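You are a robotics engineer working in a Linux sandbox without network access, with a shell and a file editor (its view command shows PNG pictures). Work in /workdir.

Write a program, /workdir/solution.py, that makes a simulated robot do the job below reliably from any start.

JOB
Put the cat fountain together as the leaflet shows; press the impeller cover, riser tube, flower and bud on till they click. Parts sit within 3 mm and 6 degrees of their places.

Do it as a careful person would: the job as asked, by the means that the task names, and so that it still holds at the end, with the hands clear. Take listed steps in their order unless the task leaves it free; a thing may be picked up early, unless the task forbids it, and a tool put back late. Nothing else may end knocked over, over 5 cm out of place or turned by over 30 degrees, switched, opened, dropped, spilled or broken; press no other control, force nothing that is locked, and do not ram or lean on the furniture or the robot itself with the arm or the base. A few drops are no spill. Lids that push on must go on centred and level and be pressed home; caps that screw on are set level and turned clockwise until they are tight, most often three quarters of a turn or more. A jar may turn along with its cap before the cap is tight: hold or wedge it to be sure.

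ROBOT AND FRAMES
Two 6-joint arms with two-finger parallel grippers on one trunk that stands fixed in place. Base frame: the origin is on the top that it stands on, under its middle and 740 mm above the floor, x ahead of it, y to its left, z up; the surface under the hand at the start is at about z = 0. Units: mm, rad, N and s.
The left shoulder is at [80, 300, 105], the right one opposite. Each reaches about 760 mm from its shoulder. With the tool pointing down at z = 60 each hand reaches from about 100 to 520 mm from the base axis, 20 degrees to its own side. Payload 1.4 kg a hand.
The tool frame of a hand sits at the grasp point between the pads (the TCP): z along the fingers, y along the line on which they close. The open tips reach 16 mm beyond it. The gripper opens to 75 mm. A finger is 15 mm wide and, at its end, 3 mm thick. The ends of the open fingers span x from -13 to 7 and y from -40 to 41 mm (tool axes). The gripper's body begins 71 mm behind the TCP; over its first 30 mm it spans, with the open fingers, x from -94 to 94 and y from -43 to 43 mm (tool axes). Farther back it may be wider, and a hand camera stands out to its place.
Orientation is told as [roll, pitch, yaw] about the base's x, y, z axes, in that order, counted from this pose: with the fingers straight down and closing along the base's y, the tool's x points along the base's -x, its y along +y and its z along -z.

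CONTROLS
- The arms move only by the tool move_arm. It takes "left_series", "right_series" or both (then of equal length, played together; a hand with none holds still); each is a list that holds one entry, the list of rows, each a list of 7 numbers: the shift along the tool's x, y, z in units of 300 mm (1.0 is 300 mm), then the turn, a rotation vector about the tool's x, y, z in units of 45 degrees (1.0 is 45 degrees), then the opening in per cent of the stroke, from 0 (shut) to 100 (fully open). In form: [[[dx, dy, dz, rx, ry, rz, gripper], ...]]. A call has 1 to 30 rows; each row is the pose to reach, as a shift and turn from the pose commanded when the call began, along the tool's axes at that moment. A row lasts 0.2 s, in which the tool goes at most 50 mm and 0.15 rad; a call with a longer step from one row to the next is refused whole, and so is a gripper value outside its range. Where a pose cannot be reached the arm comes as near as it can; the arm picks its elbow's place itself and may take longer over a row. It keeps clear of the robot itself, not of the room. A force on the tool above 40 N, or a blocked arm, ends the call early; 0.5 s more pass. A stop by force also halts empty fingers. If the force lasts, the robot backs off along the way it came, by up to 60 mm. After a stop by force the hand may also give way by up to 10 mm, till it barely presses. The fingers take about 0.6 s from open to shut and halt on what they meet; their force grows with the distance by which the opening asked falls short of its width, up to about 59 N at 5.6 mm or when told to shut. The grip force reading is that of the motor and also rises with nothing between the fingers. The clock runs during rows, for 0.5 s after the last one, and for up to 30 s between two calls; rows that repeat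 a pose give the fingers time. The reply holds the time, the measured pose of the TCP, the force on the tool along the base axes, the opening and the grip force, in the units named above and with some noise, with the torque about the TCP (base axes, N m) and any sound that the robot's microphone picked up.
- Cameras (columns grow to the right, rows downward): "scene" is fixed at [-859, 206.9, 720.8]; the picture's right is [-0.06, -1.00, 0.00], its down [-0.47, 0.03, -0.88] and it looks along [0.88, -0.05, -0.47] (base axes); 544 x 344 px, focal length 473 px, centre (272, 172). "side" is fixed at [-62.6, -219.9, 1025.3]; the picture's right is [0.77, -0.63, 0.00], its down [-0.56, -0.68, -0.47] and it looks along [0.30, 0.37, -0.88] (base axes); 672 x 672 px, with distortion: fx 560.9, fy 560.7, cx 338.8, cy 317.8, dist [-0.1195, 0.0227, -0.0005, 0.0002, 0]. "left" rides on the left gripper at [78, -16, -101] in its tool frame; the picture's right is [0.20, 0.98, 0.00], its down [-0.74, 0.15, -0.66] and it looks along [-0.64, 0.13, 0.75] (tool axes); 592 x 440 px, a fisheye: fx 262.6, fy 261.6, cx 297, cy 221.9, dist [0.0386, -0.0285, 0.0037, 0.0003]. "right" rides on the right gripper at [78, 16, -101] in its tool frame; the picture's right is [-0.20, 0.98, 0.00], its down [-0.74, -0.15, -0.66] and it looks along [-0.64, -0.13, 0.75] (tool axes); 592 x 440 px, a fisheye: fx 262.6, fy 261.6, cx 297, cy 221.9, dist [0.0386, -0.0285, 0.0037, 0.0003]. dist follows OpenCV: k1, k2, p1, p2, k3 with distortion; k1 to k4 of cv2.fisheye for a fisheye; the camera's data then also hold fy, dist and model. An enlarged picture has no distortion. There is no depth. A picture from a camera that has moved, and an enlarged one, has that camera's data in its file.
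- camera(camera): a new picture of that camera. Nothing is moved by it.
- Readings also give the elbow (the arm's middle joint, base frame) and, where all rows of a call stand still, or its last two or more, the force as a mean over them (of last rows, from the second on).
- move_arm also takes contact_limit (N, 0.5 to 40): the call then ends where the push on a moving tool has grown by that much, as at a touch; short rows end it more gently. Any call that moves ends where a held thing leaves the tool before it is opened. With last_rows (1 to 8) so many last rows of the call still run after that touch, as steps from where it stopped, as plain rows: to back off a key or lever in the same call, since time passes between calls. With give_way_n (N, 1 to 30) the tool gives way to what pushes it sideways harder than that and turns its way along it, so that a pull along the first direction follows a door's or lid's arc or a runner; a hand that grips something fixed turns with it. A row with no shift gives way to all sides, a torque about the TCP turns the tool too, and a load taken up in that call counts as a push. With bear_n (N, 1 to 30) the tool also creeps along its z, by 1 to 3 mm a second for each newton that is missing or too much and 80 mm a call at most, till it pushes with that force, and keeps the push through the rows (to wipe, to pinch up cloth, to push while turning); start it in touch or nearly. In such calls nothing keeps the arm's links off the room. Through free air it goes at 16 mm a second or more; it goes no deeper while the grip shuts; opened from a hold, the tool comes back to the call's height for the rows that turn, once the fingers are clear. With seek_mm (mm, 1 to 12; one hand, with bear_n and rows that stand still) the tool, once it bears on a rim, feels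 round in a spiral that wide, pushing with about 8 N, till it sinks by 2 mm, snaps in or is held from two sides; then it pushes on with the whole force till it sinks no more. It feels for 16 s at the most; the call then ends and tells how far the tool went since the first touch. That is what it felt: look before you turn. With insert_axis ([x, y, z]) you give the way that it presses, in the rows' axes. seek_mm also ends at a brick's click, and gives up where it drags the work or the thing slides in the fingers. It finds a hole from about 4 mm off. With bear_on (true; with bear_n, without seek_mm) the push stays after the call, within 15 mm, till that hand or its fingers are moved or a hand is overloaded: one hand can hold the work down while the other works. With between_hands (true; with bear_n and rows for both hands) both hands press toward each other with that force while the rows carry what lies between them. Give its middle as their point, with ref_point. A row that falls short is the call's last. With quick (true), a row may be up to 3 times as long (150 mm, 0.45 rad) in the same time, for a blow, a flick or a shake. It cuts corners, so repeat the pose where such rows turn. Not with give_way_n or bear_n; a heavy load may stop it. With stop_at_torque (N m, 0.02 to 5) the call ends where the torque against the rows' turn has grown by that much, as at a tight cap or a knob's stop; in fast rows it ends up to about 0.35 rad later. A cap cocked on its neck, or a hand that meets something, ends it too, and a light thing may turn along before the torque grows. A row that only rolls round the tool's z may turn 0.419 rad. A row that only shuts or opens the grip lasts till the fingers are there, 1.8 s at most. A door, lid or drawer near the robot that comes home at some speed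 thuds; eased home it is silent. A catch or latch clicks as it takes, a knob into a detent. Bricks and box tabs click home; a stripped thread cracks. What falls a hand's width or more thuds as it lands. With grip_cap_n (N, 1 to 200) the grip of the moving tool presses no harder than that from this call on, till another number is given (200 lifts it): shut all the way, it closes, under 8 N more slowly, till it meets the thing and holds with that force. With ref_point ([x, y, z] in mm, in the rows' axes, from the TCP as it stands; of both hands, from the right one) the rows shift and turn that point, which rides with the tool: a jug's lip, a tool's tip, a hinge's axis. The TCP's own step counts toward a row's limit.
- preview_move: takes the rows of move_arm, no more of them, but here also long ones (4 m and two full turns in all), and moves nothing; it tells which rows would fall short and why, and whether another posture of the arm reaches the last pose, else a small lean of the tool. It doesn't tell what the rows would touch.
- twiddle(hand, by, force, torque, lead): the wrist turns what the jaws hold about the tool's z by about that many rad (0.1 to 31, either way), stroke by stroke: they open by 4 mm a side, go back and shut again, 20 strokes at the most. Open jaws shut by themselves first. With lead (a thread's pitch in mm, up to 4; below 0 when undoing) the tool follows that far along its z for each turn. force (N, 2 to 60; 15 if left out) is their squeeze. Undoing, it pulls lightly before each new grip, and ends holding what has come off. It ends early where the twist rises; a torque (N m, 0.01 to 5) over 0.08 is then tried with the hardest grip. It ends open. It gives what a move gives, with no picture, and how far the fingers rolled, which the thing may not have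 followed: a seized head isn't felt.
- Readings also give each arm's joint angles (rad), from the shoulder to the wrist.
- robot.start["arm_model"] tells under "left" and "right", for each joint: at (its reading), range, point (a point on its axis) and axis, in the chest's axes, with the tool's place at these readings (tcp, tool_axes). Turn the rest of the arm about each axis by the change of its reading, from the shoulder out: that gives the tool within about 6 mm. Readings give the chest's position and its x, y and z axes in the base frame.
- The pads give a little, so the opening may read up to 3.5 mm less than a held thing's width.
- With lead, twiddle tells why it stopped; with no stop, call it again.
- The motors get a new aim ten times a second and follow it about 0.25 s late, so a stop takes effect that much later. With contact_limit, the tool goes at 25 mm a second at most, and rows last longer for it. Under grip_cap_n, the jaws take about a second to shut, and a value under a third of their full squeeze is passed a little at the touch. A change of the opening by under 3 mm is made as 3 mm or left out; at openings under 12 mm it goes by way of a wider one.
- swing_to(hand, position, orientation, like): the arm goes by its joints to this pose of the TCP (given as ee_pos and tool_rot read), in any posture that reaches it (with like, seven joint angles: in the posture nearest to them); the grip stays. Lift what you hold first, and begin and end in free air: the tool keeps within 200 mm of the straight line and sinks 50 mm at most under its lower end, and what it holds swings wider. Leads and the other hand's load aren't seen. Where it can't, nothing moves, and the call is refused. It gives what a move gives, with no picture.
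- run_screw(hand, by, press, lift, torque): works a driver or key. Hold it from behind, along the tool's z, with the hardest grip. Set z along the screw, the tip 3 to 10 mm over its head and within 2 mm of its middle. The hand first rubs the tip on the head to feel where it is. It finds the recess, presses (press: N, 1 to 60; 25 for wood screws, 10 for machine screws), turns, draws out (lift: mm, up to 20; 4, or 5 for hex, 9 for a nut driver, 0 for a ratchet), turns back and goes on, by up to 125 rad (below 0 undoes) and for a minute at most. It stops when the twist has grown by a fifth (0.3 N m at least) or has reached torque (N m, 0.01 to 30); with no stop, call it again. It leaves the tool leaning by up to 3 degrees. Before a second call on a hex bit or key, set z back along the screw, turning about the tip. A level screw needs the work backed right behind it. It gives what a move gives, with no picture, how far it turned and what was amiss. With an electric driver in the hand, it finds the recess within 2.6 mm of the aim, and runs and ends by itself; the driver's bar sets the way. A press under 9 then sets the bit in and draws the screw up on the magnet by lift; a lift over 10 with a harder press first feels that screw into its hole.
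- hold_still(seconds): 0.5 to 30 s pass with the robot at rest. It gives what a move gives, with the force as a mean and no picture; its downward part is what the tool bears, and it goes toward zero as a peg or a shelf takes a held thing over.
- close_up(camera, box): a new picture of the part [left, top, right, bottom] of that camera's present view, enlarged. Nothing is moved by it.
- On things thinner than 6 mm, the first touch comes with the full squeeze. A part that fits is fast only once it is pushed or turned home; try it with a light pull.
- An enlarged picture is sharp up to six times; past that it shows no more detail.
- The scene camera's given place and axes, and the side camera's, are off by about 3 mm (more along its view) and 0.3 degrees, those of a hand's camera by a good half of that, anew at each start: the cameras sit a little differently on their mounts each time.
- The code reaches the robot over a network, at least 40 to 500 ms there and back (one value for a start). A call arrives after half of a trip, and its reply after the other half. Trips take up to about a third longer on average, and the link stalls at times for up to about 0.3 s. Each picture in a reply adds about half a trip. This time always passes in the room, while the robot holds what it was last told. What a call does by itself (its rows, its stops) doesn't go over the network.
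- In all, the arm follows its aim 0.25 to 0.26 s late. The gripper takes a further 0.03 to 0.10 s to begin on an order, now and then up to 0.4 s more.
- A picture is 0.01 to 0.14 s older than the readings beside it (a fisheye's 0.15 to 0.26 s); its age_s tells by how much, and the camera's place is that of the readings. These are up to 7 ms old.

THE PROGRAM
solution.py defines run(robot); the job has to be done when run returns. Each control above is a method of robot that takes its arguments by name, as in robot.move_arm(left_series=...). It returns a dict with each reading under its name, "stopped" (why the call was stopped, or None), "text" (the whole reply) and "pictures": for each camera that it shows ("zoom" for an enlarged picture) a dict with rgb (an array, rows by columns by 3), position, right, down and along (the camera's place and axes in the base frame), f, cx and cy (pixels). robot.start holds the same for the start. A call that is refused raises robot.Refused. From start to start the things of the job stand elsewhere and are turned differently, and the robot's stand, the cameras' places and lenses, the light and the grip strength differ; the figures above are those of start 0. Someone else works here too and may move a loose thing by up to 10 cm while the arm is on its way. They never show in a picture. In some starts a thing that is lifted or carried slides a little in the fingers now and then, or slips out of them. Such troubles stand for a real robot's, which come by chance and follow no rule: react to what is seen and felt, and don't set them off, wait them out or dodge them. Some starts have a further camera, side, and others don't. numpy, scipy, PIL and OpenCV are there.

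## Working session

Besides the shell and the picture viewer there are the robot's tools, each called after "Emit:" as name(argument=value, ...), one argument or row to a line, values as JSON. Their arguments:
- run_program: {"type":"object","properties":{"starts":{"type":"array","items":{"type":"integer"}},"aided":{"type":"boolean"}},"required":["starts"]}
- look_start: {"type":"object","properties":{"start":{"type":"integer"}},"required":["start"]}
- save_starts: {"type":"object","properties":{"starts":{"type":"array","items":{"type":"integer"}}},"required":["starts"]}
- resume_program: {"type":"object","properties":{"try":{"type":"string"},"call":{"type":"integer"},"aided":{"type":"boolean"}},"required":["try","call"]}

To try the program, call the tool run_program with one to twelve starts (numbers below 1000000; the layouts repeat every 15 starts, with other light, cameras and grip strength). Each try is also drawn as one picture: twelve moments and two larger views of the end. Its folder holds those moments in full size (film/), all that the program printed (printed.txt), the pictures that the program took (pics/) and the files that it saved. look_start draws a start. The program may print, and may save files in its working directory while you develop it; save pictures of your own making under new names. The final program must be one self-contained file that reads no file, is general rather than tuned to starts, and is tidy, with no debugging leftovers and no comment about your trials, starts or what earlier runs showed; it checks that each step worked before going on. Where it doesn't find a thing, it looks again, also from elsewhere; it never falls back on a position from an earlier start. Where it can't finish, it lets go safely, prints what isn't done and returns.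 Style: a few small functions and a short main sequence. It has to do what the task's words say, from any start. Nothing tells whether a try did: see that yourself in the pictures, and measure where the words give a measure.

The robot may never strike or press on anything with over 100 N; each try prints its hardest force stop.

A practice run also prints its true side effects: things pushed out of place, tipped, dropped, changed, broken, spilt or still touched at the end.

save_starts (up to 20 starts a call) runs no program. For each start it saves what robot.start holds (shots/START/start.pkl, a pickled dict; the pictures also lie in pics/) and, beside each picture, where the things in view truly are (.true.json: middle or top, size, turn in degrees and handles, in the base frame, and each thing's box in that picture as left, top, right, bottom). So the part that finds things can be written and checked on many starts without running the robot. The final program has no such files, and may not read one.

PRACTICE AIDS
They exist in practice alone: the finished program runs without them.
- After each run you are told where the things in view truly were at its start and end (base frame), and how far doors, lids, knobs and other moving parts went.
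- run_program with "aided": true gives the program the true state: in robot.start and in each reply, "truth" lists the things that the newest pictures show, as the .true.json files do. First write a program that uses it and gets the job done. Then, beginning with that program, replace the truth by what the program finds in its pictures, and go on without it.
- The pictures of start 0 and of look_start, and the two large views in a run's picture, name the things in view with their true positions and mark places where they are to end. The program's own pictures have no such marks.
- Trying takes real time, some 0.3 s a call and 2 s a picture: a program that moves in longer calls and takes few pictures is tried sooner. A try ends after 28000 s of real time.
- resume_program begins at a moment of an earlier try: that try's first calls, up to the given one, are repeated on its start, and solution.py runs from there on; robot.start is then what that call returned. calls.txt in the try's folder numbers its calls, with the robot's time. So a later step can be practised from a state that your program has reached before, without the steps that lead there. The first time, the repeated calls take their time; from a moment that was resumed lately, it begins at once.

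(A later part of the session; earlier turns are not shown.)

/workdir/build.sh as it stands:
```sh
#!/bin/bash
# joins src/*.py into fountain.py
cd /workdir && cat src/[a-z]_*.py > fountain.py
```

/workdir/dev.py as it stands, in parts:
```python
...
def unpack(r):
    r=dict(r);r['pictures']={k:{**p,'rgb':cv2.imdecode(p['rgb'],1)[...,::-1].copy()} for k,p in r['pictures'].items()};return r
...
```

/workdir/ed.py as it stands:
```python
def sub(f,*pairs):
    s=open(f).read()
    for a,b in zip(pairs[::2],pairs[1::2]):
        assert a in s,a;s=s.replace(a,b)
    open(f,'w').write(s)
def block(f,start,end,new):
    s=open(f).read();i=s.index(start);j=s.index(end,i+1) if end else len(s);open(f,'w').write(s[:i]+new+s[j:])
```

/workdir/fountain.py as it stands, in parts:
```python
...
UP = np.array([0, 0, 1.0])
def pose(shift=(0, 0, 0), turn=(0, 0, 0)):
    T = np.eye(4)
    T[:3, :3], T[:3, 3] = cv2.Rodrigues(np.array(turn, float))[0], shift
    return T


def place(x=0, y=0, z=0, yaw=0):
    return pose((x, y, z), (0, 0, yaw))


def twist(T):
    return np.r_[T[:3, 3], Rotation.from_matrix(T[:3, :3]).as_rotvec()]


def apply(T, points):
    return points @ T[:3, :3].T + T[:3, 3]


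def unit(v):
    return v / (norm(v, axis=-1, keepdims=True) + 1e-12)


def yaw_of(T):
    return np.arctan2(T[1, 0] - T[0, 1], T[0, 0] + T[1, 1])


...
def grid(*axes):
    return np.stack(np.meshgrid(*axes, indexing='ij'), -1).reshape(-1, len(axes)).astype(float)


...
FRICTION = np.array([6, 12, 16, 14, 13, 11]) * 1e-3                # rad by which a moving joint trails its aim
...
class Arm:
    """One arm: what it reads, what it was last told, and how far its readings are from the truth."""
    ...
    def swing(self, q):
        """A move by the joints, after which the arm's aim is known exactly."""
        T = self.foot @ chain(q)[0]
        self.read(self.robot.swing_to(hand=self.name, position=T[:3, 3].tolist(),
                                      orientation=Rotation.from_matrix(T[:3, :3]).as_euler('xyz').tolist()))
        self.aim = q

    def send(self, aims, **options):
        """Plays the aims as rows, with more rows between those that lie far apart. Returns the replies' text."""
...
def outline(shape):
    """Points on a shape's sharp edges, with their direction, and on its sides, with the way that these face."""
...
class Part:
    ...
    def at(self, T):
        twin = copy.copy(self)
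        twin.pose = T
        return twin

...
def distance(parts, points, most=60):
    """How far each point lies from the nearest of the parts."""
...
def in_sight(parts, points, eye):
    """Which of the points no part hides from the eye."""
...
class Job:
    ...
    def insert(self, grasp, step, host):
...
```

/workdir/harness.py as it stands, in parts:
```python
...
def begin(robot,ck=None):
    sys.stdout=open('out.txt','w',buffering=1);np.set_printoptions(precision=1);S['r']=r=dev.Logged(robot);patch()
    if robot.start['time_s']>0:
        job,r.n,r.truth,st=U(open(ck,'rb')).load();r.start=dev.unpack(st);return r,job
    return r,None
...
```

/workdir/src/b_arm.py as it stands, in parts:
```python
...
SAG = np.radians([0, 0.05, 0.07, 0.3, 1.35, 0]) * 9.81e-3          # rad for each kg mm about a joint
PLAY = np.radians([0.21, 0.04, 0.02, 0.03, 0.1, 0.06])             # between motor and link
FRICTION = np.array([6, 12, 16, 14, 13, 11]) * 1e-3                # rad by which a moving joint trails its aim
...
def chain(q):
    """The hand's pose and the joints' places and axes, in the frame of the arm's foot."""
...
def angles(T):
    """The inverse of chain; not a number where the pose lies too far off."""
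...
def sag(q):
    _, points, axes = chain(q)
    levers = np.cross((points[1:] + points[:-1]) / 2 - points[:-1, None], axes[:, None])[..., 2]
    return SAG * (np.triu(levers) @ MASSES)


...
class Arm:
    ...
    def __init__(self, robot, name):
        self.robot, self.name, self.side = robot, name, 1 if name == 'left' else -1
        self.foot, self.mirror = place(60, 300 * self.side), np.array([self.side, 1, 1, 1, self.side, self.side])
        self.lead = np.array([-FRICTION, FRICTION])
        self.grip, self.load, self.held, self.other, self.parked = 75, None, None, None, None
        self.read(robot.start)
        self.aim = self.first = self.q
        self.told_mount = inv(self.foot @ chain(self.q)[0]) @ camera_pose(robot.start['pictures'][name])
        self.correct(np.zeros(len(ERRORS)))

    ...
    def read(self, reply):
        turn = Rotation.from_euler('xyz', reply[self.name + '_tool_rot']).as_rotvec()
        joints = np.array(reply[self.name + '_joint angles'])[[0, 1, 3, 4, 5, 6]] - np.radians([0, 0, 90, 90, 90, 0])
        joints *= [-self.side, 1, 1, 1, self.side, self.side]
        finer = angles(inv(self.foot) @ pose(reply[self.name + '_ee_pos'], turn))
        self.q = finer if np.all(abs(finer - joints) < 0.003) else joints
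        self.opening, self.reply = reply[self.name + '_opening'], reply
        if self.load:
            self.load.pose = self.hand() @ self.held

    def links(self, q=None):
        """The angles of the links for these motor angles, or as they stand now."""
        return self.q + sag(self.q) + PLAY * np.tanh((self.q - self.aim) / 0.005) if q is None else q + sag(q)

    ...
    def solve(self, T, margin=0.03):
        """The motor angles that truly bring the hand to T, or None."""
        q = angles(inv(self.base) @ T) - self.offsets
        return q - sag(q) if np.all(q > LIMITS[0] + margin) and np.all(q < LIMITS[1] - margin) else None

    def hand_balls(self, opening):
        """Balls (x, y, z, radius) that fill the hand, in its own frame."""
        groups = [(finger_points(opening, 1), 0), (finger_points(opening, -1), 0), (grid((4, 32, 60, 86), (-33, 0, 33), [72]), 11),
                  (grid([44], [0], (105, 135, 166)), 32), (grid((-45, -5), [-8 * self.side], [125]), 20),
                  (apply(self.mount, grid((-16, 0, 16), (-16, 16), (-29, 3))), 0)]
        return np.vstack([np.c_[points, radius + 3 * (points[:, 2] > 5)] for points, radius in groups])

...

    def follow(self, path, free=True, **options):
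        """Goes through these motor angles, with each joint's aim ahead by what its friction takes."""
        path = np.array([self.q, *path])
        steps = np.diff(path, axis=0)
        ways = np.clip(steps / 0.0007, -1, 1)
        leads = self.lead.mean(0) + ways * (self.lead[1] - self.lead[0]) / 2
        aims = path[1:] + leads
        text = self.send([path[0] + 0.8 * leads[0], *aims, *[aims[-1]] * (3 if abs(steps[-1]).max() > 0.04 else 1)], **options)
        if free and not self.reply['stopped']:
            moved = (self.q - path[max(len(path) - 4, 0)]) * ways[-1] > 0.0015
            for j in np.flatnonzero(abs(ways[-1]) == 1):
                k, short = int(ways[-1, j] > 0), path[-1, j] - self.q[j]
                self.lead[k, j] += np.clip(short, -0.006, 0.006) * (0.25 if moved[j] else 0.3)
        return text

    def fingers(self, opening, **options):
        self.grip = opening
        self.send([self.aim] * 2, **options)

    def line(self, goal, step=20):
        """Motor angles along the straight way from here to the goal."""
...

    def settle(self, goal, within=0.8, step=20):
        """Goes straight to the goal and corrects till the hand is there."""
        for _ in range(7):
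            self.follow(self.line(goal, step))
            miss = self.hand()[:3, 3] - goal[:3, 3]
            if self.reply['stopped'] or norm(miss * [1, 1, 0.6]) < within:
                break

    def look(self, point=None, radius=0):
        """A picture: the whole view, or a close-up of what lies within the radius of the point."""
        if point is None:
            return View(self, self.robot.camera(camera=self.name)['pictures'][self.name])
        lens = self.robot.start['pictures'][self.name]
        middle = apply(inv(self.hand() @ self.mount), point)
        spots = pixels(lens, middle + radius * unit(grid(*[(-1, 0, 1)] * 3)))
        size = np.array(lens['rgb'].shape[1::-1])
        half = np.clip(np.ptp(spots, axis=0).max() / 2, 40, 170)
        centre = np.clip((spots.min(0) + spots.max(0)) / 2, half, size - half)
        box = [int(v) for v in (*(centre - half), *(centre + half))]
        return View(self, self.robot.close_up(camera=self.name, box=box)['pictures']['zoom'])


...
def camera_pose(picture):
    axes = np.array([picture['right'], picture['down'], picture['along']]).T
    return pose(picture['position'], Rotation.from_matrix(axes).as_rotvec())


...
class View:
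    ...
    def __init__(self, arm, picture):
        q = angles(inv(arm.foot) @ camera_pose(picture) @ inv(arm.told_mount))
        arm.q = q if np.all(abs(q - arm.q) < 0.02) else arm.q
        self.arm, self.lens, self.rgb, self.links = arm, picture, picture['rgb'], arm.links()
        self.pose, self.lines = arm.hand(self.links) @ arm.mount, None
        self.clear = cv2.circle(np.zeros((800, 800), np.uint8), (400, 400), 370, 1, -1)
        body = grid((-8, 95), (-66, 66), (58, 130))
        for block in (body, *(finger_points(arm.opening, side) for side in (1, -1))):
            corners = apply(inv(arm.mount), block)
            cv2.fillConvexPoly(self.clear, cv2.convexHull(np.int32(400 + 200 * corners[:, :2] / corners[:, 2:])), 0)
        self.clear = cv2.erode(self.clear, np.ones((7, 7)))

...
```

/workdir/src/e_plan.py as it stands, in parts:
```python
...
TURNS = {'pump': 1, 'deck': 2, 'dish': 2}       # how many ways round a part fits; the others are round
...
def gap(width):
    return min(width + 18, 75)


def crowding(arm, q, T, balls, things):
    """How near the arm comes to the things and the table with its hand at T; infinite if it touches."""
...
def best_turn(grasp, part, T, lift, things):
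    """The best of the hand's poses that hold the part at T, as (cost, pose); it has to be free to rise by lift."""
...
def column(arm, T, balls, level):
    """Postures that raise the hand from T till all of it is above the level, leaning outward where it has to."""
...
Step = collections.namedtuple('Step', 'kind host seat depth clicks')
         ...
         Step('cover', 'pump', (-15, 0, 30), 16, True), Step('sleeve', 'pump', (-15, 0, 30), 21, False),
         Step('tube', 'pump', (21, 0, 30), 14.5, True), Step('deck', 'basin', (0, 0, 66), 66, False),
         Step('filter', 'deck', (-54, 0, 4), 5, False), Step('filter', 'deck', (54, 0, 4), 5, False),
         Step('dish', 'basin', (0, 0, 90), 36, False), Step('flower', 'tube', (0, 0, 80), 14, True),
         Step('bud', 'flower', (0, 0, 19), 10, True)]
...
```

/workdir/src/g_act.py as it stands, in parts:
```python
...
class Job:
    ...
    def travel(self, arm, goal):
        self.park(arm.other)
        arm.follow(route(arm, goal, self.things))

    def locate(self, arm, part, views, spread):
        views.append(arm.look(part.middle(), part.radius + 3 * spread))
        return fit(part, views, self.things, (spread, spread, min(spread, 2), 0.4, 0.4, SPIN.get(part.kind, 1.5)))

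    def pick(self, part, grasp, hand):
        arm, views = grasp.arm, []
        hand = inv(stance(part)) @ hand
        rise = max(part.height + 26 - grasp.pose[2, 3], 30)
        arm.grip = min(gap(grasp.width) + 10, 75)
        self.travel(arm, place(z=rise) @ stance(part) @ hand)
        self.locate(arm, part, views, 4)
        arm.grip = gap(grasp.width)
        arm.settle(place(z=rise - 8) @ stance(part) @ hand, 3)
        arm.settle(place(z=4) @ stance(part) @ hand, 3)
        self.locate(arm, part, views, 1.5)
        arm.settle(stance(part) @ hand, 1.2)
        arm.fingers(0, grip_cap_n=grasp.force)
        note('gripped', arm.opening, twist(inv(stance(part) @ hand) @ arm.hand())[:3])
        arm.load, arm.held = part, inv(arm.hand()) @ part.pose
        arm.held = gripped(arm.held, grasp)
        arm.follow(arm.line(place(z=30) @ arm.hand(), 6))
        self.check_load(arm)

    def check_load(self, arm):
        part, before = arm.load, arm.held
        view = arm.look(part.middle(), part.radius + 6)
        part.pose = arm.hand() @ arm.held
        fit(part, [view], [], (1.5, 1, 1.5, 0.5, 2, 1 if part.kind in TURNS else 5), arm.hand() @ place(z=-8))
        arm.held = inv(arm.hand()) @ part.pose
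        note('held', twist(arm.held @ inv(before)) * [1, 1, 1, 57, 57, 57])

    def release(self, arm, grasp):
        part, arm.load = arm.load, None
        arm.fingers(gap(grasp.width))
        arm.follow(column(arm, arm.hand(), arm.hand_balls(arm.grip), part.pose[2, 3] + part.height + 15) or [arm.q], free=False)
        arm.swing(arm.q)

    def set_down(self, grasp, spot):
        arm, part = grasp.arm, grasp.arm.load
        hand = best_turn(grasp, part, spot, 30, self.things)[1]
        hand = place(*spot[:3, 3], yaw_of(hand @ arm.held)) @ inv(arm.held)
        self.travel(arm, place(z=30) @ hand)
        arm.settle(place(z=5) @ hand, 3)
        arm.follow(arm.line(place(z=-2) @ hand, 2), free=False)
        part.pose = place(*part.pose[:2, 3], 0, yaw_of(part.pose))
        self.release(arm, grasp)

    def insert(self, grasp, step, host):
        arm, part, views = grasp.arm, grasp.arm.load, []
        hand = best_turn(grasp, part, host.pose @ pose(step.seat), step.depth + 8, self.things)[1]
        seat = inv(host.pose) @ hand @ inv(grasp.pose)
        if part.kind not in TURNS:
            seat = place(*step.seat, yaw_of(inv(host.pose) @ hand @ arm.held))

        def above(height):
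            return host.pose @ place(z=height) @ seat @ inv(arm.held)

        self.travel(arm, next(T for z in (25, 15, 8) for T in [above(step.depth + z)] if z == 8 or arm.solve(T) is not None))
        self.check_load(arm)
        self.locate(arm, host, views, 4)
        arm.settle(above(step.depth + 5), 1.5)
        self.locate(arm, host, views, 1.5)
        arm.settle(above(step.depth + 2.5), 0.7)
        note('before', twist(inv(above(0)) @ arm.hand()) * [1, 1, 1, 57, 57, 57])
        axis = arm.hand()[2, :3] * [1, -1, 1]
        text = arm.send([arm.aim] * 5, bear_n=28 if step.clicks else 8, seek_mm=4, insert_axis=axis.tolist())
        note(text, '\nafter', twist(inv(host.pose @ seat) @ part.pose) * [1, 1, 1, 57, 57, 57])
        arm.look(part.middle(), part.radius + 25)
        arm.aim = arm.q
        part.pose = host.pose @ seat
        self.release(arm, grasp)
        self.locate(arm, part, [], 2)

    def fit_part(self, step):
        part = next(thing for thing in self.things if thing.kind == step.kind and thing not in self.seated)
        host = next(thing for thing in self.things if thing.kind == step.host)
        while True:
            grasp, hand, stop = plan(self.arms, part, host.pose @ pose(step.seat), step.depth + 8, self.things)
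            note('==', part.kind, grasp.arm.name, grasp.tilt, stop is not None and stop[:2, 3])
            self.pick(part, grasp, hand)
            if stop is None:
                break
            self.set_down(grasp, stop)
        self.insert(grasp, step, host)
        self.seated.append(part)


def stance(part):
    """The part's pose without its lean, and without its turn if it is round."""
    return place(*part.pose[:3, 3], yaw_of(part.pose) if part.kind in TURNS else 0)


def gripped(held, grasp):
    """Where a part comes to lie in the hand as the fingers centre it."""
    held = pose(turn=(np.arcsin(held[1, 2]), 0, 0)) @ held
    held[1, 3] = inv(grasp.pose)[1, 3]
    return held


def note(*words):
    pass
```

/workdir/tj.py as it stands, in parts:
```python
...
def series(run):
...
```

```bash
cd /workdir && export OMP_NUM_THREADS=1 && cat > t1.py <<'E'
import sys,dev,numpy as np,fountain as F,tj
np.set_printoptions(precision=1);j0=0;D=[]
for k,n,a,rows,dq,e,tau,r in tj.series(sys.argv[1]):
    if tau is not None:
        j=(np.array(r[a.name+'_joint angles'])[[0,1,3,4,5,6]]-np.radians([0,0,90,90,90,0]))*[-a.side,1,1,1,a.side,a.side]
        if int(sys.argv[2])<=k<=int(sys.argv[3]):print(k,'dj',((j-j0)*1e3).round().astype(int),'aim-j',((a.aim-j)*1e3).round().astype(int),'ee-j',(F.chain(a.q)[0]-F.chain(j)[0])[:3,3])
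        j0=j
    elif k>2: D.append(np.r_[(a.q-j)*1e3,(F.chain(a.q)[0]-F.chain(j)[0])[:3,3],a.side])
D=np.array(D)
for s in(1,-1):
    if (D[:,-1]==s).any():print('cam-j',D[D[:,-1]==s].mean(0),D[D[:,-1]==s].std(0))
E
python t1.py 015_start35 11 67 | sed 's/  */ /g' | awk 'NR<13||NR>20'; python t1.py 014_start35 0 0; python t1.py 014_start41 0 0
```

```text
11 dj [0 0 0 0 2 4] aim-j [-6 -6 4 2 -1 13] ee-j [-0.3 -0.2 -0.4]
12 dj [0 0 0 0 0 1] aim-j [-3 -3 7 5 2 15] ee-j [-0.3 -0. -0.4]
13 dj [0 2 0 2 0 7] aim-j [ 0 -2 10 6 5 11] ee-j [ 0. -0. 0.]
14 dj [3 0 0 0 0 2] aim-j [ 0 1 13 9 8 12] ee-j [-0.1 -0. 0. ]
15 dj [2 0 6 0 0 0] aim-j [ 1 4 10 12 11 15] ee-j [-0.1 0. 0.2]
16 dj [0 0 0 4 1 5] aim-j [ 4 7 13 11 13 13] ee-j [ 0.1 0.1 -0.1]
17 dj [2 0 8 1 7 5] aim-j [ 5 10 8 13 9 11] ee-j [-0.4 0. -0.2]
18 dj [3 0 0 2 4 2] aim-j [ 5 13 11 14 8 12] ee-j [-0.3 -0.1 -0.1]
19 dj [2 5 0 5 0 2] aim-j [ 6 11 14 12 11 13] ee-j [ 0. 0.1 -0. ]
20 dj [7 2 0 4 2 2] aim-j [ 2 12 17 11 12 14] ee-j [-0.1 -0. -0.4]
21 dj [ 0 0 12 0 1 3] aim-j [ 5 15 8 14 14 14] ee-j [-0.1 0. -0.2]
22 dj [5 7 2 3 2 2] aim-j [ 3 11 9 14 15 15] ee-j [ 0. -0.1 -0. ]
31 dj [-7 0 -1 0 0 0] aim-j [ -8 -16 -15 -13 -9 -10] ee-j [-0. -0.2 0.2]
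32 dj [-3 -2 -6 0 -2 -2] aim-j [ -8 -17 -12 -16 -10 -11] ee-j [-0.2 -0. -0. ]
33 dj [-2 -3 -1 -1 -4 -3] aim-j [ -9 -17 -14 -18 -9 -11] ee-j [ 0.3 0.1 -0.2]
34 dj [-3 0 -2 -4 -1 -2] aim-j [ -9 -20 -15 -17 -11 -12] ee-j [-0.3 -0.1 0.3]
35 dj [-6 -9 -4 -7 -4 -2] aim-j [ -6 -14 -14 -13 -10 -13] ee-j [-0. -0. 0.1]
36 dj [-1 -2 0 -2 -2 -1] aim-j [ -8 -15 -17 -14 -11 -15] ee-j [-0.2 -0.2 -0.3]
37 dj [-4 -2 -3 -1 -1 -2] aim-j [ -7 -16 -17 -16 -13 -16] ee-j [ 0. -0. 0.1]
38 dj [-2 0 -7 0 -6 -5] aim-j [ -8 -19 -13 -19 -10 -14] ee-j [ 0.1 0.3 -0.2]
39 dj [-5 -8 -2 -6 -5 -5] aim-j [ -6 -14 -14 -16 -8 -12] ee-j [ 0.1 0.3 -0.3]
40 dj [ 0 0 -5 -1 -3 -4] aim-j [ -9 -17 -12 -18 -8 -11] ee-j [ 0.1 -0.2 -0.1]
41 dj [-5 0 -7 -2 -2 0] aim-j [ -7 -20 -8 -19 -9 -14] ee-j [-0.2 -0.3 -0.3]
42 dj [-2 0 -3 0 -4 -3] aim-j [ -8 -23 -8 -22 -8 -14] ee-j [ 0.3 -0.1 -0. ]
43 dj [-2 2 -2 0 2 1] aim-j [ 1 -1 1 -1 -1 0] ee-j [0.1 0.1 0.1]
44 dj [2 0 0 0 0 0] aim-j [-1 2 1 -1 -1 0] ee-j [-0.1 -0.3 0.1]
45 dj [0 0 0 0 0 0] aim-j [-1 5 1 -1 -1 0] ee-j [-0.1 -0.3 0. ]
46 dj [0 0 0 0 0 0] aim-j [-1 8 1 -1 -1 0] ee-j [-0.1 -0.3 0. ]
47 dj [0 0 0 0 0 0] aim-j [-1 11 1 -1 -1 0] ee-j [-0.1 -0.3 0. ]
48 dj [0 3 0 0 2 0] aim-j [-1 11 1 -1 -3 0] ee-j [ 0.2 -0. 0.1]
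49 dj [-2 3 0 0 0 0] aim-j [ 1 11 1 -1 -3 0] ee-j [0.2 0.2 0.2]
50 dj [0 0 0 0 0 0] aim-j [ 1 14 1 -1 -3 0] ee-j [0.2 0.2 0.1]
51 dj [0 4 0 0 0 0] aim-j [ 1 13 1 -1 -3 0] ee-j [-0. 0.1 -0.4]
52 dj [0 0 0 0 0 0] aim-j [ 1 16 1 -1 -3 0] ee-j [-0. 0.1 -0.5]
53 dj [0 7 0 0 0 0] aim-j [ 1 12 1 -1 -3 0] ee-j [0. 0.1 0.3]
54 dj [0 0 0 0 0 0] aim-j [ 1 15 1 -1 -3 0] ee-j [0. 0. 0.2]
55 dj [0 5 0 0 0 0] aim-j [ 1 13 1 -1 -3 0] ee-j [0.1 0.2 0.1]
56 dj [-26 -43 -11 -16 -21 -12] aim-j [ -3 -10 -18 -15 -12 -18] ee-j [-0.1 0.2 -0.3]
57 dj [-2 0 0 0 0 -2] aim-j [ -1 -10 -18 -15 -12 -16] ee-j [-0.1 0.2 -0.3]
58 dj [46 40 37 26 42 37] aim-j [13 10 5 19 6 7] ee-j [-0.3 0.1 0.2]
59 dj [0 0 0 2 0 0] aim-j [13 10 5 17 6 7] ee-j [0.1 0. 0.2]
60 dj [-46 -46 -23 -38 -45 -33] aim-j [ -1 -4 -32 -5 -9 -20] ee-j [ 0.3 0.3 -0.6]
61 dj [0 0 0 0 0 0] aim-j [ -1 -4 -32 -5 -9 -20] ee-j [ 0.2 0.2 -0.6]
62 dj [51 40 30 40 43 31] aim-j [ 8 16 -2 15 8 9] ee-j [ 0. 0.2 -0. ]
63 dj [0 0 0 0 2 0] aim-j [ 8 16 -2 15 6 9] ee-j [-0.3 -0.1 -0. ]
64 dj [-49 -34 -38 -33 -37 -36] aim-j [ -3 -10 -24 -12 -17 -15] ee-j [ 0. -0.2 0.4]
65 dj [0 0 0 0 0 0] aim-j [ -3 -10 -24 -12 -17 -15] ee-j [ 0. -0.2 0.4]
66 dj [49 34 36 31 37 36] aim-j [ 8 16 0 17 6 9] ee-j [-0.1 -0. -0.5]
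67 dj [0 0 0 0 2 0] aim-j [ 8 16 0 17 4 9] ee-j [-0.3 -0.1 -0.5]
cam-j [-1. 0.7 0.1 1.8 -1.5 1.4 -0.6 -0.4 -0.3 -1. ] [0. 0. 0. 0. 0. 0. 0. 0. 0. 0.]
cam-j [-0.4  0.7  0.1  0.   0.7  0.1 -0.   0.  -0.2  1. ] [0.9 1.3 1.1 1.4 0.9 1.3 0.3 0.3 0.3 0. ]
cam-j [-0.1  0.5 -1.1  0.9  0.5  0.4 -0.   0.1  0.1 -1. ] [0.7 1.  1.8 2.2 1.4 1.2 0.3 0.3 0.2 0. ]
cam-j [-0.1 -1.   0.4 -0.4  0.2  0.2 -0.1  0.   0.3  1. ] [1.1 0.9 1.5 1.1 1.2 1.  0.3 0.3 0.3 0. ]
cam-j [-0.  -0.7  1.4 -1.3 -0.3 -0.3  0.  -0.   0.  -1. ] [1.  1.6 2.7 2.3 1.2 0.7 0.3 0.3 0.3 0. ]
```

```bash
cd /workdir && cat > solution.py <<'E'
import sys
sys.path.insert(0,'/workdir')
from fountain import *
import harness as H
def run(robot):
    robot,job=H.begin(robot)
    a=Arm(robot,'left');a.swing(a.q+[0,-.15,-.05,0,0,0]);q=np.array([0,.1,-.1,-.2,0,0]);a.send([q]*4)
    def pic(): robot.close_up(camera='left',box=[250,160,350,260])
    for j in(0,4,3):
        e=np.eye(6)[j]
        a.send([a.q+e*x for x in(.01,.02,.03,.04)]);pic();q=a.q
        for x in(0,-.5,0):a.send([q+e*x*FRICTION[j]]*2);pic()
        for x in(-.002,-.008,-.014):a.send([q+e*(x-FRICTION[j])]*2);pic()
        q=a.q
        for x in(0,.5):a.send([q+e*x*FRICTION[j]]*2);pic()
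E
cat > t2.py <<'E'
import sys,dev,numpy as np,fountain as F,tj,cv2
np.set_printoptions(precision=1);j0=0;p0=None
for k,n,a,rows,dq,e,tau,r in tj.series(sys.argv[1]):
    if tau is not None: j=(np.array(r[a.name+'_joint angles'])[[0,1,3,4,5,6]]-np.radians([0,0,90,90,90,0]))*[-a.side,1,1,1,a.side,a.side]
    else:
        p=dev.unpack(r)['pictures']['zoom'];g=cv2.cvtColor(p['rgb'],cv2.COLOR_RGB2GRAY)
        if p0 is not None:
            u=cv2.goodFeaturesToTrack(p0,60,.02,10);v=cv2.calcOpticalFlowPyrLK(p0,g,u,None,maxLevel=4)[0]
            print(k,'dj',((j-j0)*1e3).round().astype(int),'aim-j',((a.aim-j)*1e3).round().astype(int),'seen mrad',np.median(v-u,0)[0]/p['f']*1e3)
        p0=g;j0=j
E
cat dims.py
```

```text
# refines the dimensions of a shape on a set of views: numbers written as v.name(start) are free
from fountain import *
import fountain as F,dev
from scipy.spatial import cKDTree
def refine(kind,expr,vals,items,fixed=(),its=5,rot=.7):
    """items: list of [view, pose, others]"""
    names=[k for k in vals if k not in fixed];v0=dict(vals);mk=lambda d:Part(kind,np.eye(4),eval(expr,vars(F),d))
    P0=[i[1] for i in items]
    for it in range(its):
        p=mk(vals);D=[]
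        for k in names:
            o=mk({**vals,k:vals[k]+1e-4}).outline[0];d,i=cKDTree(o).query(p.outline[0]);D.append((o[i]-p.outline[0])*1e4*(d<1e-3)[:,None])
        D=np.array(D);tree=cKDTree(p.outline[0]);n=len(names);J=[];T=[];reach=[3,2.5,2,1.5,1][min(it,4)]
        for m,(v,P,oth) in enumerate(items):
            p.pose=P;t=trace(v,p,[p]+oth,reach);i=tree.query(edges_in(v,p,[p]+oth)[0])[1];j=np.zeros((len(i),n+6*len(items)));j[:,:n]=(D[:,i]*t[0][:,:3]).sum(2).T;j[:,n+6*m:n+6*m+6]=t[0];J.append(j);T.append(t)
        J=np.vstack(J);o,w,px=[np.concatenate([t[k] for t in T]) for k in(1,2,3)];x=np.zeros(J.shape[1]);pr=np.r_[np.ones(n),np.ravel([1/np.array([.5,.5,.3,.002,.002,.01] if i[0].lens.get('model')=='fisheye' else [3,3,3,rot/57,rot/57,.03])**2 for i in items])]
        for b in(4,4,4,3,3,3,2,2,2,2):
            wd=np.hypot(reach/12,.6*px);s=w/(1+((o-(J@x)[:,None])/(b*wd[:,None]))**2)**2;W=s.max(1)/wd**2/4;C=inv(J.T*W@J+np.diag(pr));x=C@(J.T@(W*o[np.arange(len(o)),s.argmax(1)])-pr*np.r_[np.zeros(n),np.ravel([twist(inv(a)@i[1]) for a,i in zip(P0,items)])])
        for k,d in zip(names,x):vals[k]+=d
        for m,i in enumerate(items):i[1]=i[1]@pose(*x[n+6*m:n+6*m+6].reshape(2,3))
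    print(kind,len(items),'q%.2f'%s.max(1).mean(),' '.join('%s=%.2f(%.2f)'%(k,vals[k],C[i,i]**.5) for i,k in enumerate(names)));return mk(vals)
def crop(v,p,oth,S=330):
    u=v.project(apply(p.pose,edges_in(v,p,[p])[0]));c=(u.min(0)+u.max(0))/2;s=S/(np.ptp(u,axis=0).max()*1.12)
    return cv2.getRectSubPix(dev.overlay(v,[p]+oth,s,[p],.6 if p.kind=='pump' else 1),(S,S),tuple(c*s))
SV='around(2,disc(h,z,z,x=cx)+around(6,disc(h,z,z,x=h1),cx)+around(12,disc(h,z,z,x=h2),cx))'
M=dict(
basin=('slab(190,150,r,0,96,w)+slab(190-2*w,150-2*w,r-w,0,f)+around(2,slab(d,la,0,f,lz,x=95-w-d/2)+slab(lb,d,0,f,lz,y=75-w-d/2))+around(2,slab(t,2*fy+t,0,f,fz,x=fx)+slab(fl,t,0,f,fz,x=fx-fl/2,y=fy)+slab(fl,t,0,f,fz,x=fx-fl/2,y=-fy),c)',dict(r=28,w=3.7,f=5,d=6,la=80,lb=40,lz=72,t=3,fx=40,fy=24,fz=15,fl=26,c=-20)),
pump=('slab(74,42,r,0,z)+disc(ro,z,zc,ri,x=-a)+disc(o,z,zo,x=b)+disc(o2,zt,zt,x=b)',dict(r=5,z=30,ro=11.7,ri=7.3,zc=35,a=16,b=20,o=6,zo=42,o2=4.5,zt=44)),
impeller=('disc(m,0,z1)+disc(10,z1,z2)+disc(h,z2,z3)+around(3,slab(l,w,0,z2,z3))',dict(m=6,z1=16,z2=18,z3=28,h=2.7,l=19.6,w=1.5)),
cover=('disc(16,0,z1)+disc(r,z1,z)+around(6,disc(h,z,z,x=a))+around(12,disc(h,z,z,x=b))',dict(z1=19,z=21,r=15.5,h=1.5,a=5,b=10.5)),
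sleeve=('disc(23.5,0,z,r)',dict(z=24,r=16.7)),tube=('disc(R,0,94,r)',dict(R=9,r=6.5)),
deck=('slab(179,139,r,0,z)+disc(co,z,zc,ci)+around(2,disc(ro,z,zr,ri,x=cx))+'+SV,dict(r=24,z=4,co=16,ci=9.7,zc=22,ro=27.7,ri=25.5,zr=9,cx=54,h=2,h1=9,h2=18)),
filter=('disc(24.5,0,z)+disc(a,za,za)+disc(b,zb,zb)',dict(z=16,a=21.5,za=16.1,b=5.3,zb=16.2)),
dish=('slab(194,154,r,z0,zr,w)+slab(194-2*w,154-2*w,r-w,z0,z)+disc(co,z,25,ci)+'+SV,dict(r=30,z0=6,zr=16,w=2,z=9,co=16,ci=9.7,cx=54,h=2,h1=9,h2=18)),
flower=('disc(13,0,z0)+disc(16,z0,z)+around(8,disc(r,z0,z,x=27-r),phase=.5)+disc(p,z,zp)+disc(p2,29,29)',dict(z0=17,z=20,r=9.5,p=6,zp=27.5,p2=4.5)),
bud=('disc(11.5,0,z,dome=d)',dict(z=18,d=6)),
stand=('slab(130,60,0,0,z)+disc(ro,z,zr,ri,x=-c)',dict(z=6,ro=9.5,ri=7,zr=15,c=32)))
```

Emit:
run_program(
  starts=[35],
)

```text
start 35: the program ran to its end; ended at 47 s after 56 calls; force stops 0; side effects: none; picture: runs/016_start35/film.png
truly, at the start (base frame, mm): fountain basin middle [214.0, 209.0, 48.0], turned -98.0 degrees; fountain pump middle [460.0, 369.0, 22.0], turned 25.0 degrees; pump impeller middle [382.0, 245.0, 14.0], turned 31.0 degrees; sponge sleeve middle [403.0, 685.0, 12.0], turned 78.0 degrees; filter deck middle [308.0, 443.0, 11.0], turned -97.0 degrees; carbon filter middle [408.0, -161.0, 8.0], turned -43.0 degrees; carbon filter middle [360.0, -275.0, 8.0], turned -1.0 degrees; drinking dish middle [164.0, -12.0, 13.0], turned -10.0 degrees; impeller cover middle [413.0, 297.0, 11.0], turned -152.0 degrees; riser tube middle [416.0, 3.0, 53.0], turned -75.0 degrees; flower spout middle [298.0, 592.0, 15.0], turned -20.0 degrees; flower bud middle [334.0, -159.0, 9.0], turned 126.0 degrees; leaflet middle [628.0, 274.0, 133.0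], turned -93.0 degrees; drying stand middle [408.0, 34.0, 12.0], turned -75.0 degrees
truly, at the end (base frame, mm): fountain basin middle [214.0, 209.0, 48.0], turned -98.0 degrees; fountain pump middle [460.0, 369.0, 22.0], turned 25.0 degrees; pump impeller middle [382.0, 245.0, 14.0], turned 31.0 degrees; sponge sleeve middle [403.0, 685.0, 12.0], turned 78.0 degrees; filter deck middle [308.0, 443.0, 11.0], turned -97.0 degrees; carbon filter middle [408.0, -161.0, 8.0], turned -43.0 degrees; carbon filter middle [360.0, -275.0, 8.0], turned -1.0 degrees; drinking dish middle [164.0, -12.0, 13.0], turned -10.0 degrees; impeller cover middle [413.0, 297.0, 11.0], turned -152.0 degrees; riser tube middle [416.0, 3.0, 53.0], turned -75.0 degrees; flower spout middle [298.0, 592.0, 15.0], turned -20.0 degrees; flower bud middle [334.0, -159.0, 9.0], turned 126.0 degrees; leaflet middle [628.0, 274.0, 133.0], turned -93.0 degrees; drying stand middle [408.0, 34.0, 12.0], turned -75.0 degrees
```

```bash
cd /workdir && export OMP_NUM_THREADS=1 && python t2.py 016_start35 | sed 's/  */ /g'
```

```text
6 dj [0 0 0 0 0 0] aim-j [ 1 1 1 1 -1 1] seen mrad [ 0. -0.]
8 dj [-2 0 0 0 0 2] aim-j [ 0 1 1 1 -1 -1] seen mrad [0. 0.]
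10 dj [ 2 0 2 0 0 -2] aim-j [ 1 1 -1 1 -1 1] seen mrad [-0. 0.]
12 dj [-3 0 -2 0 0 0] aim-j [-4 1 1 1 -1 1] seen mrad [ 0. -0.]
14 dj [-2 0 0 0 0 2] aim-j [-8 1 1 1 -1 -1] seen mrad [0. 0.]
16 dj [-7 0 0 0 0 0] aim-j [-7 1 1 1 -1 -1] seen mrad [8.7 0.7]
18 dj [2 0 0 0 0 0] aim-j [-2 2 -1 2 -1 0] seen mrad [-0. 0.]
20 dj [1 0 2 0 0 0] aim-j [ 0 2 -3 2 -1 0] seen mrad [0. 0.]
22 dj [ 0 0 0 0 24 0] aim-j [ 0 1 -1 1 15 -3] seen mrad [-20.1 -3.3]
24 dj [-1 0 0 0 2 0] aim-j [ 1 1 -2 1 -1 -2] seen mrad [-1.3 -0.2]
26 dj [ 1 0 0 0 -2 0] aim-j [ 0 1 -2 1 -5 -2] seen mrad [-0. -0.]
28 dj [0 0 0 0 2 0] aim-j [ 0 1 -2 1 -1 -2] seen mrad [0. 0.]
30 dj [ 0 0 -2 0 -2 0] aim-j [ 0 1 0 1 -14 -2] seen mrad [0. 0.]
32 dj [ 0 0 2 0 -10 -2] aim-j [ 0 1 -2 1 -10 0] seen mrad [8. 1.4]
34 dj [-1 0 -2 0 0 2] aim-j [ 1 1 0 1 -16 -2] seen mrad [0. 0.]
36 dj [0 0 2 0 1 0] aim-j [-1 2 -1 1 -2 -1] seen mrad [-0. -0.]
38 dj [1 0 0 0 0 0] aim-j [-2 2 -1 1 5 -1] seen mrad [-0. 0.]
40 dj [ 0 0 0 28 0 -2] aim-j [ 1 2 -2 13 0 1] seen mrad [-6. 29.7]
42 dj [0 0 0 3 0 2] aim-j [ 1 0 0 -4 0 -1] seen mrad [-0.5 1.9]
44 dj [ 0 0 0 -3 0 0] aim-j [ 1 0 0 -8 0 -1] seen mrad [ 0.6 -2.4]
46 dj [0 0 0 0 0 0] aim-j [ 1 0 0 -1 0 -1] seen mrad [ 0. -0.1]
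48 dj [ 0 0 0 -12 2 0] aim-j [ 1 0 0 -5 -2 -1] seen mrad [ 2.5 -13.7]
50 dj [ 0 0 0 -2 0 0] aim-j [ 1 0 0 -9 -2 -1] seen mrad [ 0. -0.1]
52 dj [ 0 0 -2 -9 0 0] aim-j [ 1 0 2 -6 -2 -1] seen mrad [ 1.6 -9.9]
54 dj [0 0 2 0 0 0] aim-j [-1 0 -1 0 -1 0] seen mrad [-0. 0.]
56 dj [-1 0 0 0 0 0] aim-j [ 0 0 -1 7 -1 0] seen mrad [-0. -0.]
```

```bash
cd /workdir && export OMP_NUM_THREADS=1
python - <<'E'
from ed import *
sub('src/b_arm.py','''        self.q = finer if np.all(abs(finer - joints) < 0.003) else joints
''','''        self.q = 0.7 * finer + 0.3 * joints if np.all(abs(finer - joints) < 0.008) else joints
        self.trailing = np.clip(self.trailing, self.q - PLAY, self.q + PLAY)
''','''        self.read(robot.start)''','''        self.trailing = np.zeros(6)
        self.read(robot.start)''',
'self.aim = self.first = self.q','self.aim = self.first = self.trailing = self.q',
'self.q + sag(self.q) + PLAY * np.tanh((self.q - self.aim) / 0.005) if','self.trailing + sag(self.q) if',
'PLAY = np.radians([0.21, 0.04, 0.02, 0.03, 0.1, 0.06])             # between motor and link','''PLAY = np.radians([0.15, 0, 0, 0, 0, 0])                           # between motor and link
STIFFNESS = np.array([80, 80, 80, 10, 10, 10]) * 1e3               # N mm for each rad''',
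'''        q = angles(inv(arm.foot) @ camera_pose(picture) @ inv(arm.told_mount))
        arm.q = q if np.all(abs(q - arm.q) < 0.02) else arm.q
        self.arm, self.lens, self.rgb, self.links = arm, picture, picture['rgb'], arm.links()
''','''        change = angles(inv(arm.foot) @ camera_pose(picture) @ inv(arm.told_mount)) - arm.q
        self.arm, self.lens, self.rgb = arm, picture, picture['rgb']
        self.links = arm.links() + (0.45 * change if np.all(abs(change) < 0.01) else 0)
''','''    def follow(self, path, free=True, **options):''','''    def follow(self, path, force=0, **options):''',
'''        aims = path[1:] + leads
''','''        aims = path[1:] + leads + np.outer(np.linspace(0, 1, len(path))[1:], self.bearing(force))
''','if free and not','if not force and not')
block('src/b_arm.py','    def settle(','    def look(','''    def levers(self, point):
        """How the point moves, and how the hand turns about the vertical, with each joint."""
        _, points, axes = chain(self.links() + self.offsets)
        axes = axes @ self.base[:3, :3].T
        return np.vstack([np.cross(axes, point - apply(self.base, points[:-1])).T, axes[:, 2]])

    def bearing(self, force):
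        """By how much the aim has to lie ahead for the hand to press straight down with this force."""
        return -force * self.levers(self.hand()[:3, 3])[2] / STIFFNESS

    def rest(self):
        """Brings the aim back to where the joints are, so that their friction holds them."""
        self.send([self.q + self.lead.mean(0)])

    def nudge(self, goal, tip, within, twisted=0.1, spare=0):
        """Brings the tip (a point of the hand) to where it lies at the goal, with the wrist and the shoulder alone.

        With spare it stays about that far above, from where the shoulder alone takes it to the goal.
        """
        ways = np.zeros(6)
        for count in range(24):
            T, wanted = self.hand(), np.zeros(6)
            miss, levers = np.r_[apply(goal, tip) - apply(T, tip), yaw_of(goal @ inv(T))], self.levers(apply(T, tip))
            joints = [1, 3, 4, 5][:3 + (abs(miss[3]) > twisted)]
            wanted[joints] = np.linalg.solve(levers[:len(joints), joints], miss[:len(joints)])
            wanted[1] += spare / levers[2, 1]
            limits = np.array([0, max(spare / 2, 0.8), 0, within, within, 0]) * (1 + count / 12)
            wanted = np.clip(wanted, -0.06, 0.06) * (abs(wanted) * norm(levers[:3], axis=0) > limits)
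            if not wanted.any():
                break
            again, ways = np.sign(wanted) * ways > 0, np.sign(wanted)
            fresh = self.q + self.lead.mean(0) + 0.7 * ways * FRICTION + 0.8 * wanted
            self.send([np.where(again, self.aim + ways * np.maximum(0.6 * abs(wanted), 0.002), fresh)])
        note('nudged', count, miss)

''')
sub('src/e_plan.py',"Step('deck', 'basin', (0, 0, 66), 66, False)","Step('deck', 'tube', (0, 0, 28), 66, False)","Step('dish', 'basin', (0, 0, 90), 36, False)","Step('dish', 'tube', (0, 0, 52), 36, False)")
block('src/g_act.py','    def pick(','    def check_load','''    def pick(self, part, grasp, hand):
        arm, views = grasp.arm, []
        hand = inv(stance(part)) @ hand
        rise = max(part.height + 30 - grasp.pose[2, 3], 35)
        arm.grip = gap(grasp.width)
        self.travel(arm, place(z=rise) @ stance(part) @ hand)
        self.locate(arm, part, views, 4)
        arm.follow(arm.line(place(z=2) @ stance(part) @ hand, 6))
        self.locate(arm, part, [], 1.5)
        arm.nudge(stance(part) @ hand, -8 * UP, 0.8)
        arm.rest()
        arm.fingers(0, grip_cap_n=grasp.force)
        note('gripped', arm.opening, twist(inv(stance(part) @ hand) @ arm.hand())[:3])
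        arm.load, arm.held = part, gripped(inv(arm.hand()) @ part.pose, grasp)
        arm.follow(arm.line(place(z=30) @ arm.hand(), 6))
        self.check_load(arm)

''')
block('src/g_act.py','    def release(','    def fit_part','''    def release(self, arm, grasp):
        arm.rest()
        part, arm.load = arm.load, None
        arm.fingers(gap(grasp.width))
        arm.follow(column(arm, arm.hand(), arm.hand_balls(arm.grip), part.pose[2, 3] + part.height + 15) or [arm.q])

    def sink(self, arm, goal, force):
        """Lowers the hand till the load meets something. Returns how far above the goal that is."""
        for _ in range(30):
            before = (arm.hand() - goal)[2, 3]
            text = arm.follow(arm.line(place(z=max(before - 6, -5)) @ goal, 1.6), force)
            height = (arm.hand() - goal)[2, 3]
            note('  sink', (arm.hand() - goal)[:3, 3], np.array(arm.reply[arm.name + '_ft_force']), sounds(text))
            if before - height < 0.8:
                break
        return height

    def set_down(self, grasp, spot):
        arm, part = grasp.arm, grasp.arm.load
        hand = best_turn(grasp, part, spot, 30, self.things)[1]
        hand = place(*spot[:3, 3], yaw_of(hand @ arm.held)) @ inv(arm.held)
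        self.travel(arm, place(z=30) @ hand)
        arm.follow(arm.line(place(z=4) @ hand, 6))
        self.sink(arm, hand, 0.5)
        self.release(arm, grasp)
        part.pose = place(*part.pose[:2, 3], 0, yaw_of(part.pose))

    def lookout(self, arm, goal, host, mouth):
        """A pose near the goal from which the load does not hide the mouth of its host."""
        shifts, balls = grid(np.arange(-150, 151, 15), np.arange(-150, 151, 15), (12, 25)), arm.hand_balls(arm.opening)
        ring = mouth + 12 * unit(grid((-1, 1), (-1, 1), [0])) + UP
        for shift in sorted(shifts, key=lambda s: norm(s - 30 * UP)):
            T = pose(shift) @ goal
            q, load = arm.solve(T), arm.load.at(T @ arm.held)
            others = [thing for thing in self.things if thing is not arm.load]
            if (q is not None and in_sight(others + [load], ring, (T @ arm.mount)[:3, 3]).all() and apply(inv(T), mouth)[0] < 10
                    and distance(others, apply(load.pose, load.outline[0])).min() > 8 and crowding(arm, q, T, balls, others) < 4):
                return T
        return place(z=12) @ goal

    def insert(self, grasp, step, host):
        arm, part = grasp.arm, grasp.arm.load
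        hand = best_turn(grasp, part, host.pose @ pose(step.seat), step.depth + 8, self.things)[1]
        seat = inv(host.pose) @ hand @ inv(grasp.pose)
        if part.kind not in TURNS:
            seat = place(*step.seat, yaw_of(inv(host.pose) @ hand @ arm.held))

        def above(height):
            return host.pose @ place(z=height) @ seat @ inv(arm.held)

        self.travel(arm, self.lookout(arm, above(step.depth), host, apply(host.pose @ seat, step.depth * UP)))
        self.check_load(arm)
        self.locate(arm, host, [], 4)
        arm.follow(arm.line(above(step.depth + 10), 12))
        arm.follow(arm.line(above(step.depth + 4), 2))
        if part.kind not in ('deck', 'dish'):
            self.locate(arm, host, [], 0.7)
        tip = arm.held[:3, 3]
        for dx, dy in [(0, 0), (1, 0), (-1, 0), (0, 1), (0, -1), (2, 0), (-2, 0)]:
            aside = pose(apply(place(yaw=yaw_of(above(0))), np.array([dx, dy, 0])))
            arm.nudge(aside @ above(step.depth), tip, 0.3, 0.006 if part.kind in TURNS else 0.1, 3.5)
            dip = ((arm.hand() - above(step.depth))[2, 3] + 2.5) / -arm.levers(part.pose[:3, 3])[2, 1]
            base = arm.q + arm.lead.mean(0)
            arm.send([base + np.eye(6)[1] * (FRICTION[1] + dip * share) for share in np.linspace(0, 1, 6)])
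            note('  dip', dx, dy, (arm.hand() - above(step.depth))[:3, 3])
            height = self.sink(arm, aside @ above(0), 2)
            if height < step.depth - 2.5:
                break
            self.check_load(arm)
            arm.follow(arm.line(above(step.depth + 4), 2))
        for force in (8, 14, 20, 26, 32) if step.clicks else (6,):
            text = arm.follow(arm.line(place(z=-2) @ above(0), 1.5), force)
            note('  press', force, twist(inv(above(0)) @ arm.hand()) * [1, 1, 1, 57, 57, 57], np.array(arm.reply[arm.name + '_ft_force']), sounds(text))
            if 'click' in text:
                break
        self.check_load(arm)
        self.release(arm, grasp)
        part.pose = host.pose @ (pose(step.seat) if part.kind == 'tube' else seat)
        self.locate(arm, part, [], 2)

''')
sub('src/g_act.py','def note(','''def sounds(text):
    return [line for line in text.split('\\n') if not line.startswith(('left', 'right', 'chest', 'time'))]


def note(''')
E
./build.sh; cp sol_dev.py solution.py
```

```text
(no output)
```

Emit:
run_program(
  starts=[35,41,36],
  aided=true,
)

```text
start 35: the program ran to its end; ended at 435 s after 244 calls; force stops 0; side effects: none; picture: runs/017_start35/film.png
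truly, at the start (base frame, mm): fountain basin middle [214.0, 209.0, 48.0], turned -98.0 degrees; fountain pump middle [460.0, 369.0, 22.0], turned 25.0 degrees; pump impeller middle [382.0, 245.0, 14.0], turned 31.0 degrees; sponge sleeve middle [403.0, 685.0, 12.0], turned 78.0 degrees; filter deck middle [308.0, 443.0, 11.0], turned -97.0 degrees; carbon filter middle [408.0, -161.0, 8.0], turned -43.0 degrees; carbon filter middle [360.0, -275.0, 8.0], turned -1.0 degrees; drinking dish middle [164.0, -12.0, 13.0], turned -10.0 degrees; impeller cover middle [413.0, 297.0, 11.0], turned -152.0 degrees; riser tube middle [416.0, 3.0, 53.0], turned -75.0 degrees; flower spout middle [298.0, 592.0, 15.0], turned -20.0 degrees; flower bud middle [334.0, -159.0, 9.0], turned 126.0 degrees; leaflet middle [628.0, 274.0, 133.0], turned -93.0 degrees; drying stand middle [408.0, 34.0, 12.0], turned -75.0 degrees
truly, at the end (base frame, mm): fountain basin middle [214.0, 209.0, 48.0], turned -98.0 degrees; fountain pump middle [217.0, 230.0, 30.0], turned -98.0 degrees; pump impeller middle [220.0, 245.0, 41.0], turned -95.0 degrees; sponge sleeve middle [173.0, 255.0, 32.0], turned -29.0 degrees; filter deck middle [308.0, 443.0, 11.0], turned -97.0 degrees; carbon filter middle [408.0, -161.0, 8.0], turned -43.0 degrees; carbon filter middle [360.0, -275.0, 8.0], turned -1.0 degrees; drinking dish middle [164.0, -12.0, 13.0], turned -10.0 degrees; impeller cover middle [219.0, 245.0, 49.0], turned 68.0 degrees; riser tube middle [416.0, 3.0, 53.0], turned -75.0 degrees; flower spout middle [298.0, 592.0, 15.0], turned -20.0 degrees; flower bud middle [334.0, -159.0, 9.0], turned 126.0 degrees; drying stand middle [408.0, 34.0, 12.0], turned -75.0 degrees; leaflet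 middle [628.0, 274.0, 133.0], turned -93.0 degrees

start 41: the program ran to its end; ended at 258 s after 131 calls; force stops 0; side effects: none; picture: runs/017_start41/film.png
truly, at the start (base frame, mm): fountain basin middle [272.0, 82.0, 48.0], turned 179.0 degrees; fountain pump middle [428.0, 240.0, 22.0], turned -107.0 degrees; pump impeller middle [487.0, -265.0, 14.0], turned -75.0 degrees; sponge sleeve middle [192.0, 523.0, 12.0], turned 99.0 degrees; filter deck middle [244.0, 308.0, 11.0], turned 28.0 degrees; carbon filter middle [487.0, 57.0, 8.0], turned 153.0 degrees; carbon filter middle [523.0, -128.0, 8.0], turned -50.0 degrees; drinking dish middle [259.0, -157.0, 13.0], turned -108.0 degrees; impeller cover middle [460.0, 367.0, 11.0], turned 124.0 degrees; riser tube middle [423.0, -133.0, 53.0], turned -91.0 degrees; flower spout middle [459.0, 490.0, 15.0], turned -113.0 degrees; flower bud middle [472.0, -334.0, 9.0], turned -21.0 degrees; drying stand middle [424.0, -101.0, 12.0], turned -91.0 degrees; leaflet middle [631.0, 330.0, 133.0], turned -97.0 degrees
truly, at the end (base frame, mm): fountain basin middle [172.0, 80.0, 48.0], turned -178.0 degrees; fountain pump middle [305.0, 82.0, 22.0], turned -178.0 degrees; pump impeller middle [352.0, 252.0, 9.0], turned -45.0 degrees; sponge sleeve middle [192.0, 523.0, 12.0], turned 99.0 degrees; filter deck middle [244.0, 308.0, 11.0], turned 28.0 degrees; carbon filter middle [487.0, 57.0, 8.0], turned 153.0 degrees; carbon filter middle [523.0, -128.0, 8.0], turned -50.0 degrees; drinking dish middle [259.0, -157.0, 13.0], turned -108.0 degrees; impeller cover middle [460.0, 367.0, 11.0], turned 124.0 degrees; riser tube middle [423.0, -133.0, 53.0], turned -91.0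 degrees; flower spout middle [459.0, 490.0, 15.0], turned -113.0 degrees; flower bud middle [472.0, -334.0, 9.0], turned -21.0 degrees; drying stand middle [424.0, -101.0, 12.0], turned -91.0 degrees; leaflet middle [631.0, 330.0, 133.0], turned -97.0 degrees

start 36: the program ran to its end; ended at 397 s after 258 calls; force stops 0; side effects: none; picture: runs/017_start36/film.png
truly, at the start (base frame, mm): fountain basin middle [298.0, 79.0, 48.0], turned -118.0 degrees; fountain pump middle [479.0, 201.0, 22.0], turned 126.0 degrees; pump impeller middle [476.0, 35.0, 14.0], turned -68.0 degrees; sponge sleeve middle [436.0, 378.0, 12.0], turned 93.0 degrees; filter deck middle [280.0, 313.0, 11.0], turned 9.0 degrees; carbon filter middle [278.0, -413.0, 8.0], turned 22.0 degrees; carbon filter middle [517.0, -301.0, 8.0], turned -13.0 degrees; drinking dish middle [319.0, -167.0, 13.0], turned -86.0 degrees; impeller cover middle [464.0, 297.0, 11.0], turned -162.0 degrees; riser tube middle [483.0, -175.0, 53.0], turned -90.0 degrees; flower spout middle [333.0, 524.0, 15.0], turned -92.0 degrees; flower bud middle [246.0, -307.0, 9.0], turned 97.0 degrees; drying stand middle [483.0, -143.0, 12.0], turned -90.0 degrees; leaflet middle [675.0, 41.0, 133.0], turned -100.0 degrees
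truly, at the end (base frame, mm): fountain basin middle [249.0, -10.0, 48.0], turned -116.0 degrees; fountain pump middle [310.0, 111.0, 22.0], turned -116.0 degrees; pump impeller middle [316.0, 124.0, 33.0], turned 94.0 degrees; sponge sleeve middle [391.0, 105.0, 12.0], turned -77.0 degrees; filter deck middle [280.0, 313.0, 11.0], turned 9.0 degrees; carbon filter middle [278.0, -413.0, 8.0], turned 22.0 degrees; carbon filter middle [517.0, -301.0, 8.0], turned -13.0 degrees; drinking dish middle [322.0, -205.0, 13.0], turned -77.0 degrees; impeller cover middle [316.0, 125.0, 41.0], turned 54.0 degrees; riser tube middle [483.0, -175.0, 53.0], turned -90.0 degrees; flower spout middle [333.0, 524.0, 15.0], turned -92.0 degrees; flower bud middle [246.0, -307.0, 9.0], turned 97.0 degrees; drying stand middle [483.0, -143.0, 12.0], turned -90.0 degrees; leaflet middle [675.0, 41.0, 133.0], turned -100.0 degrees
```

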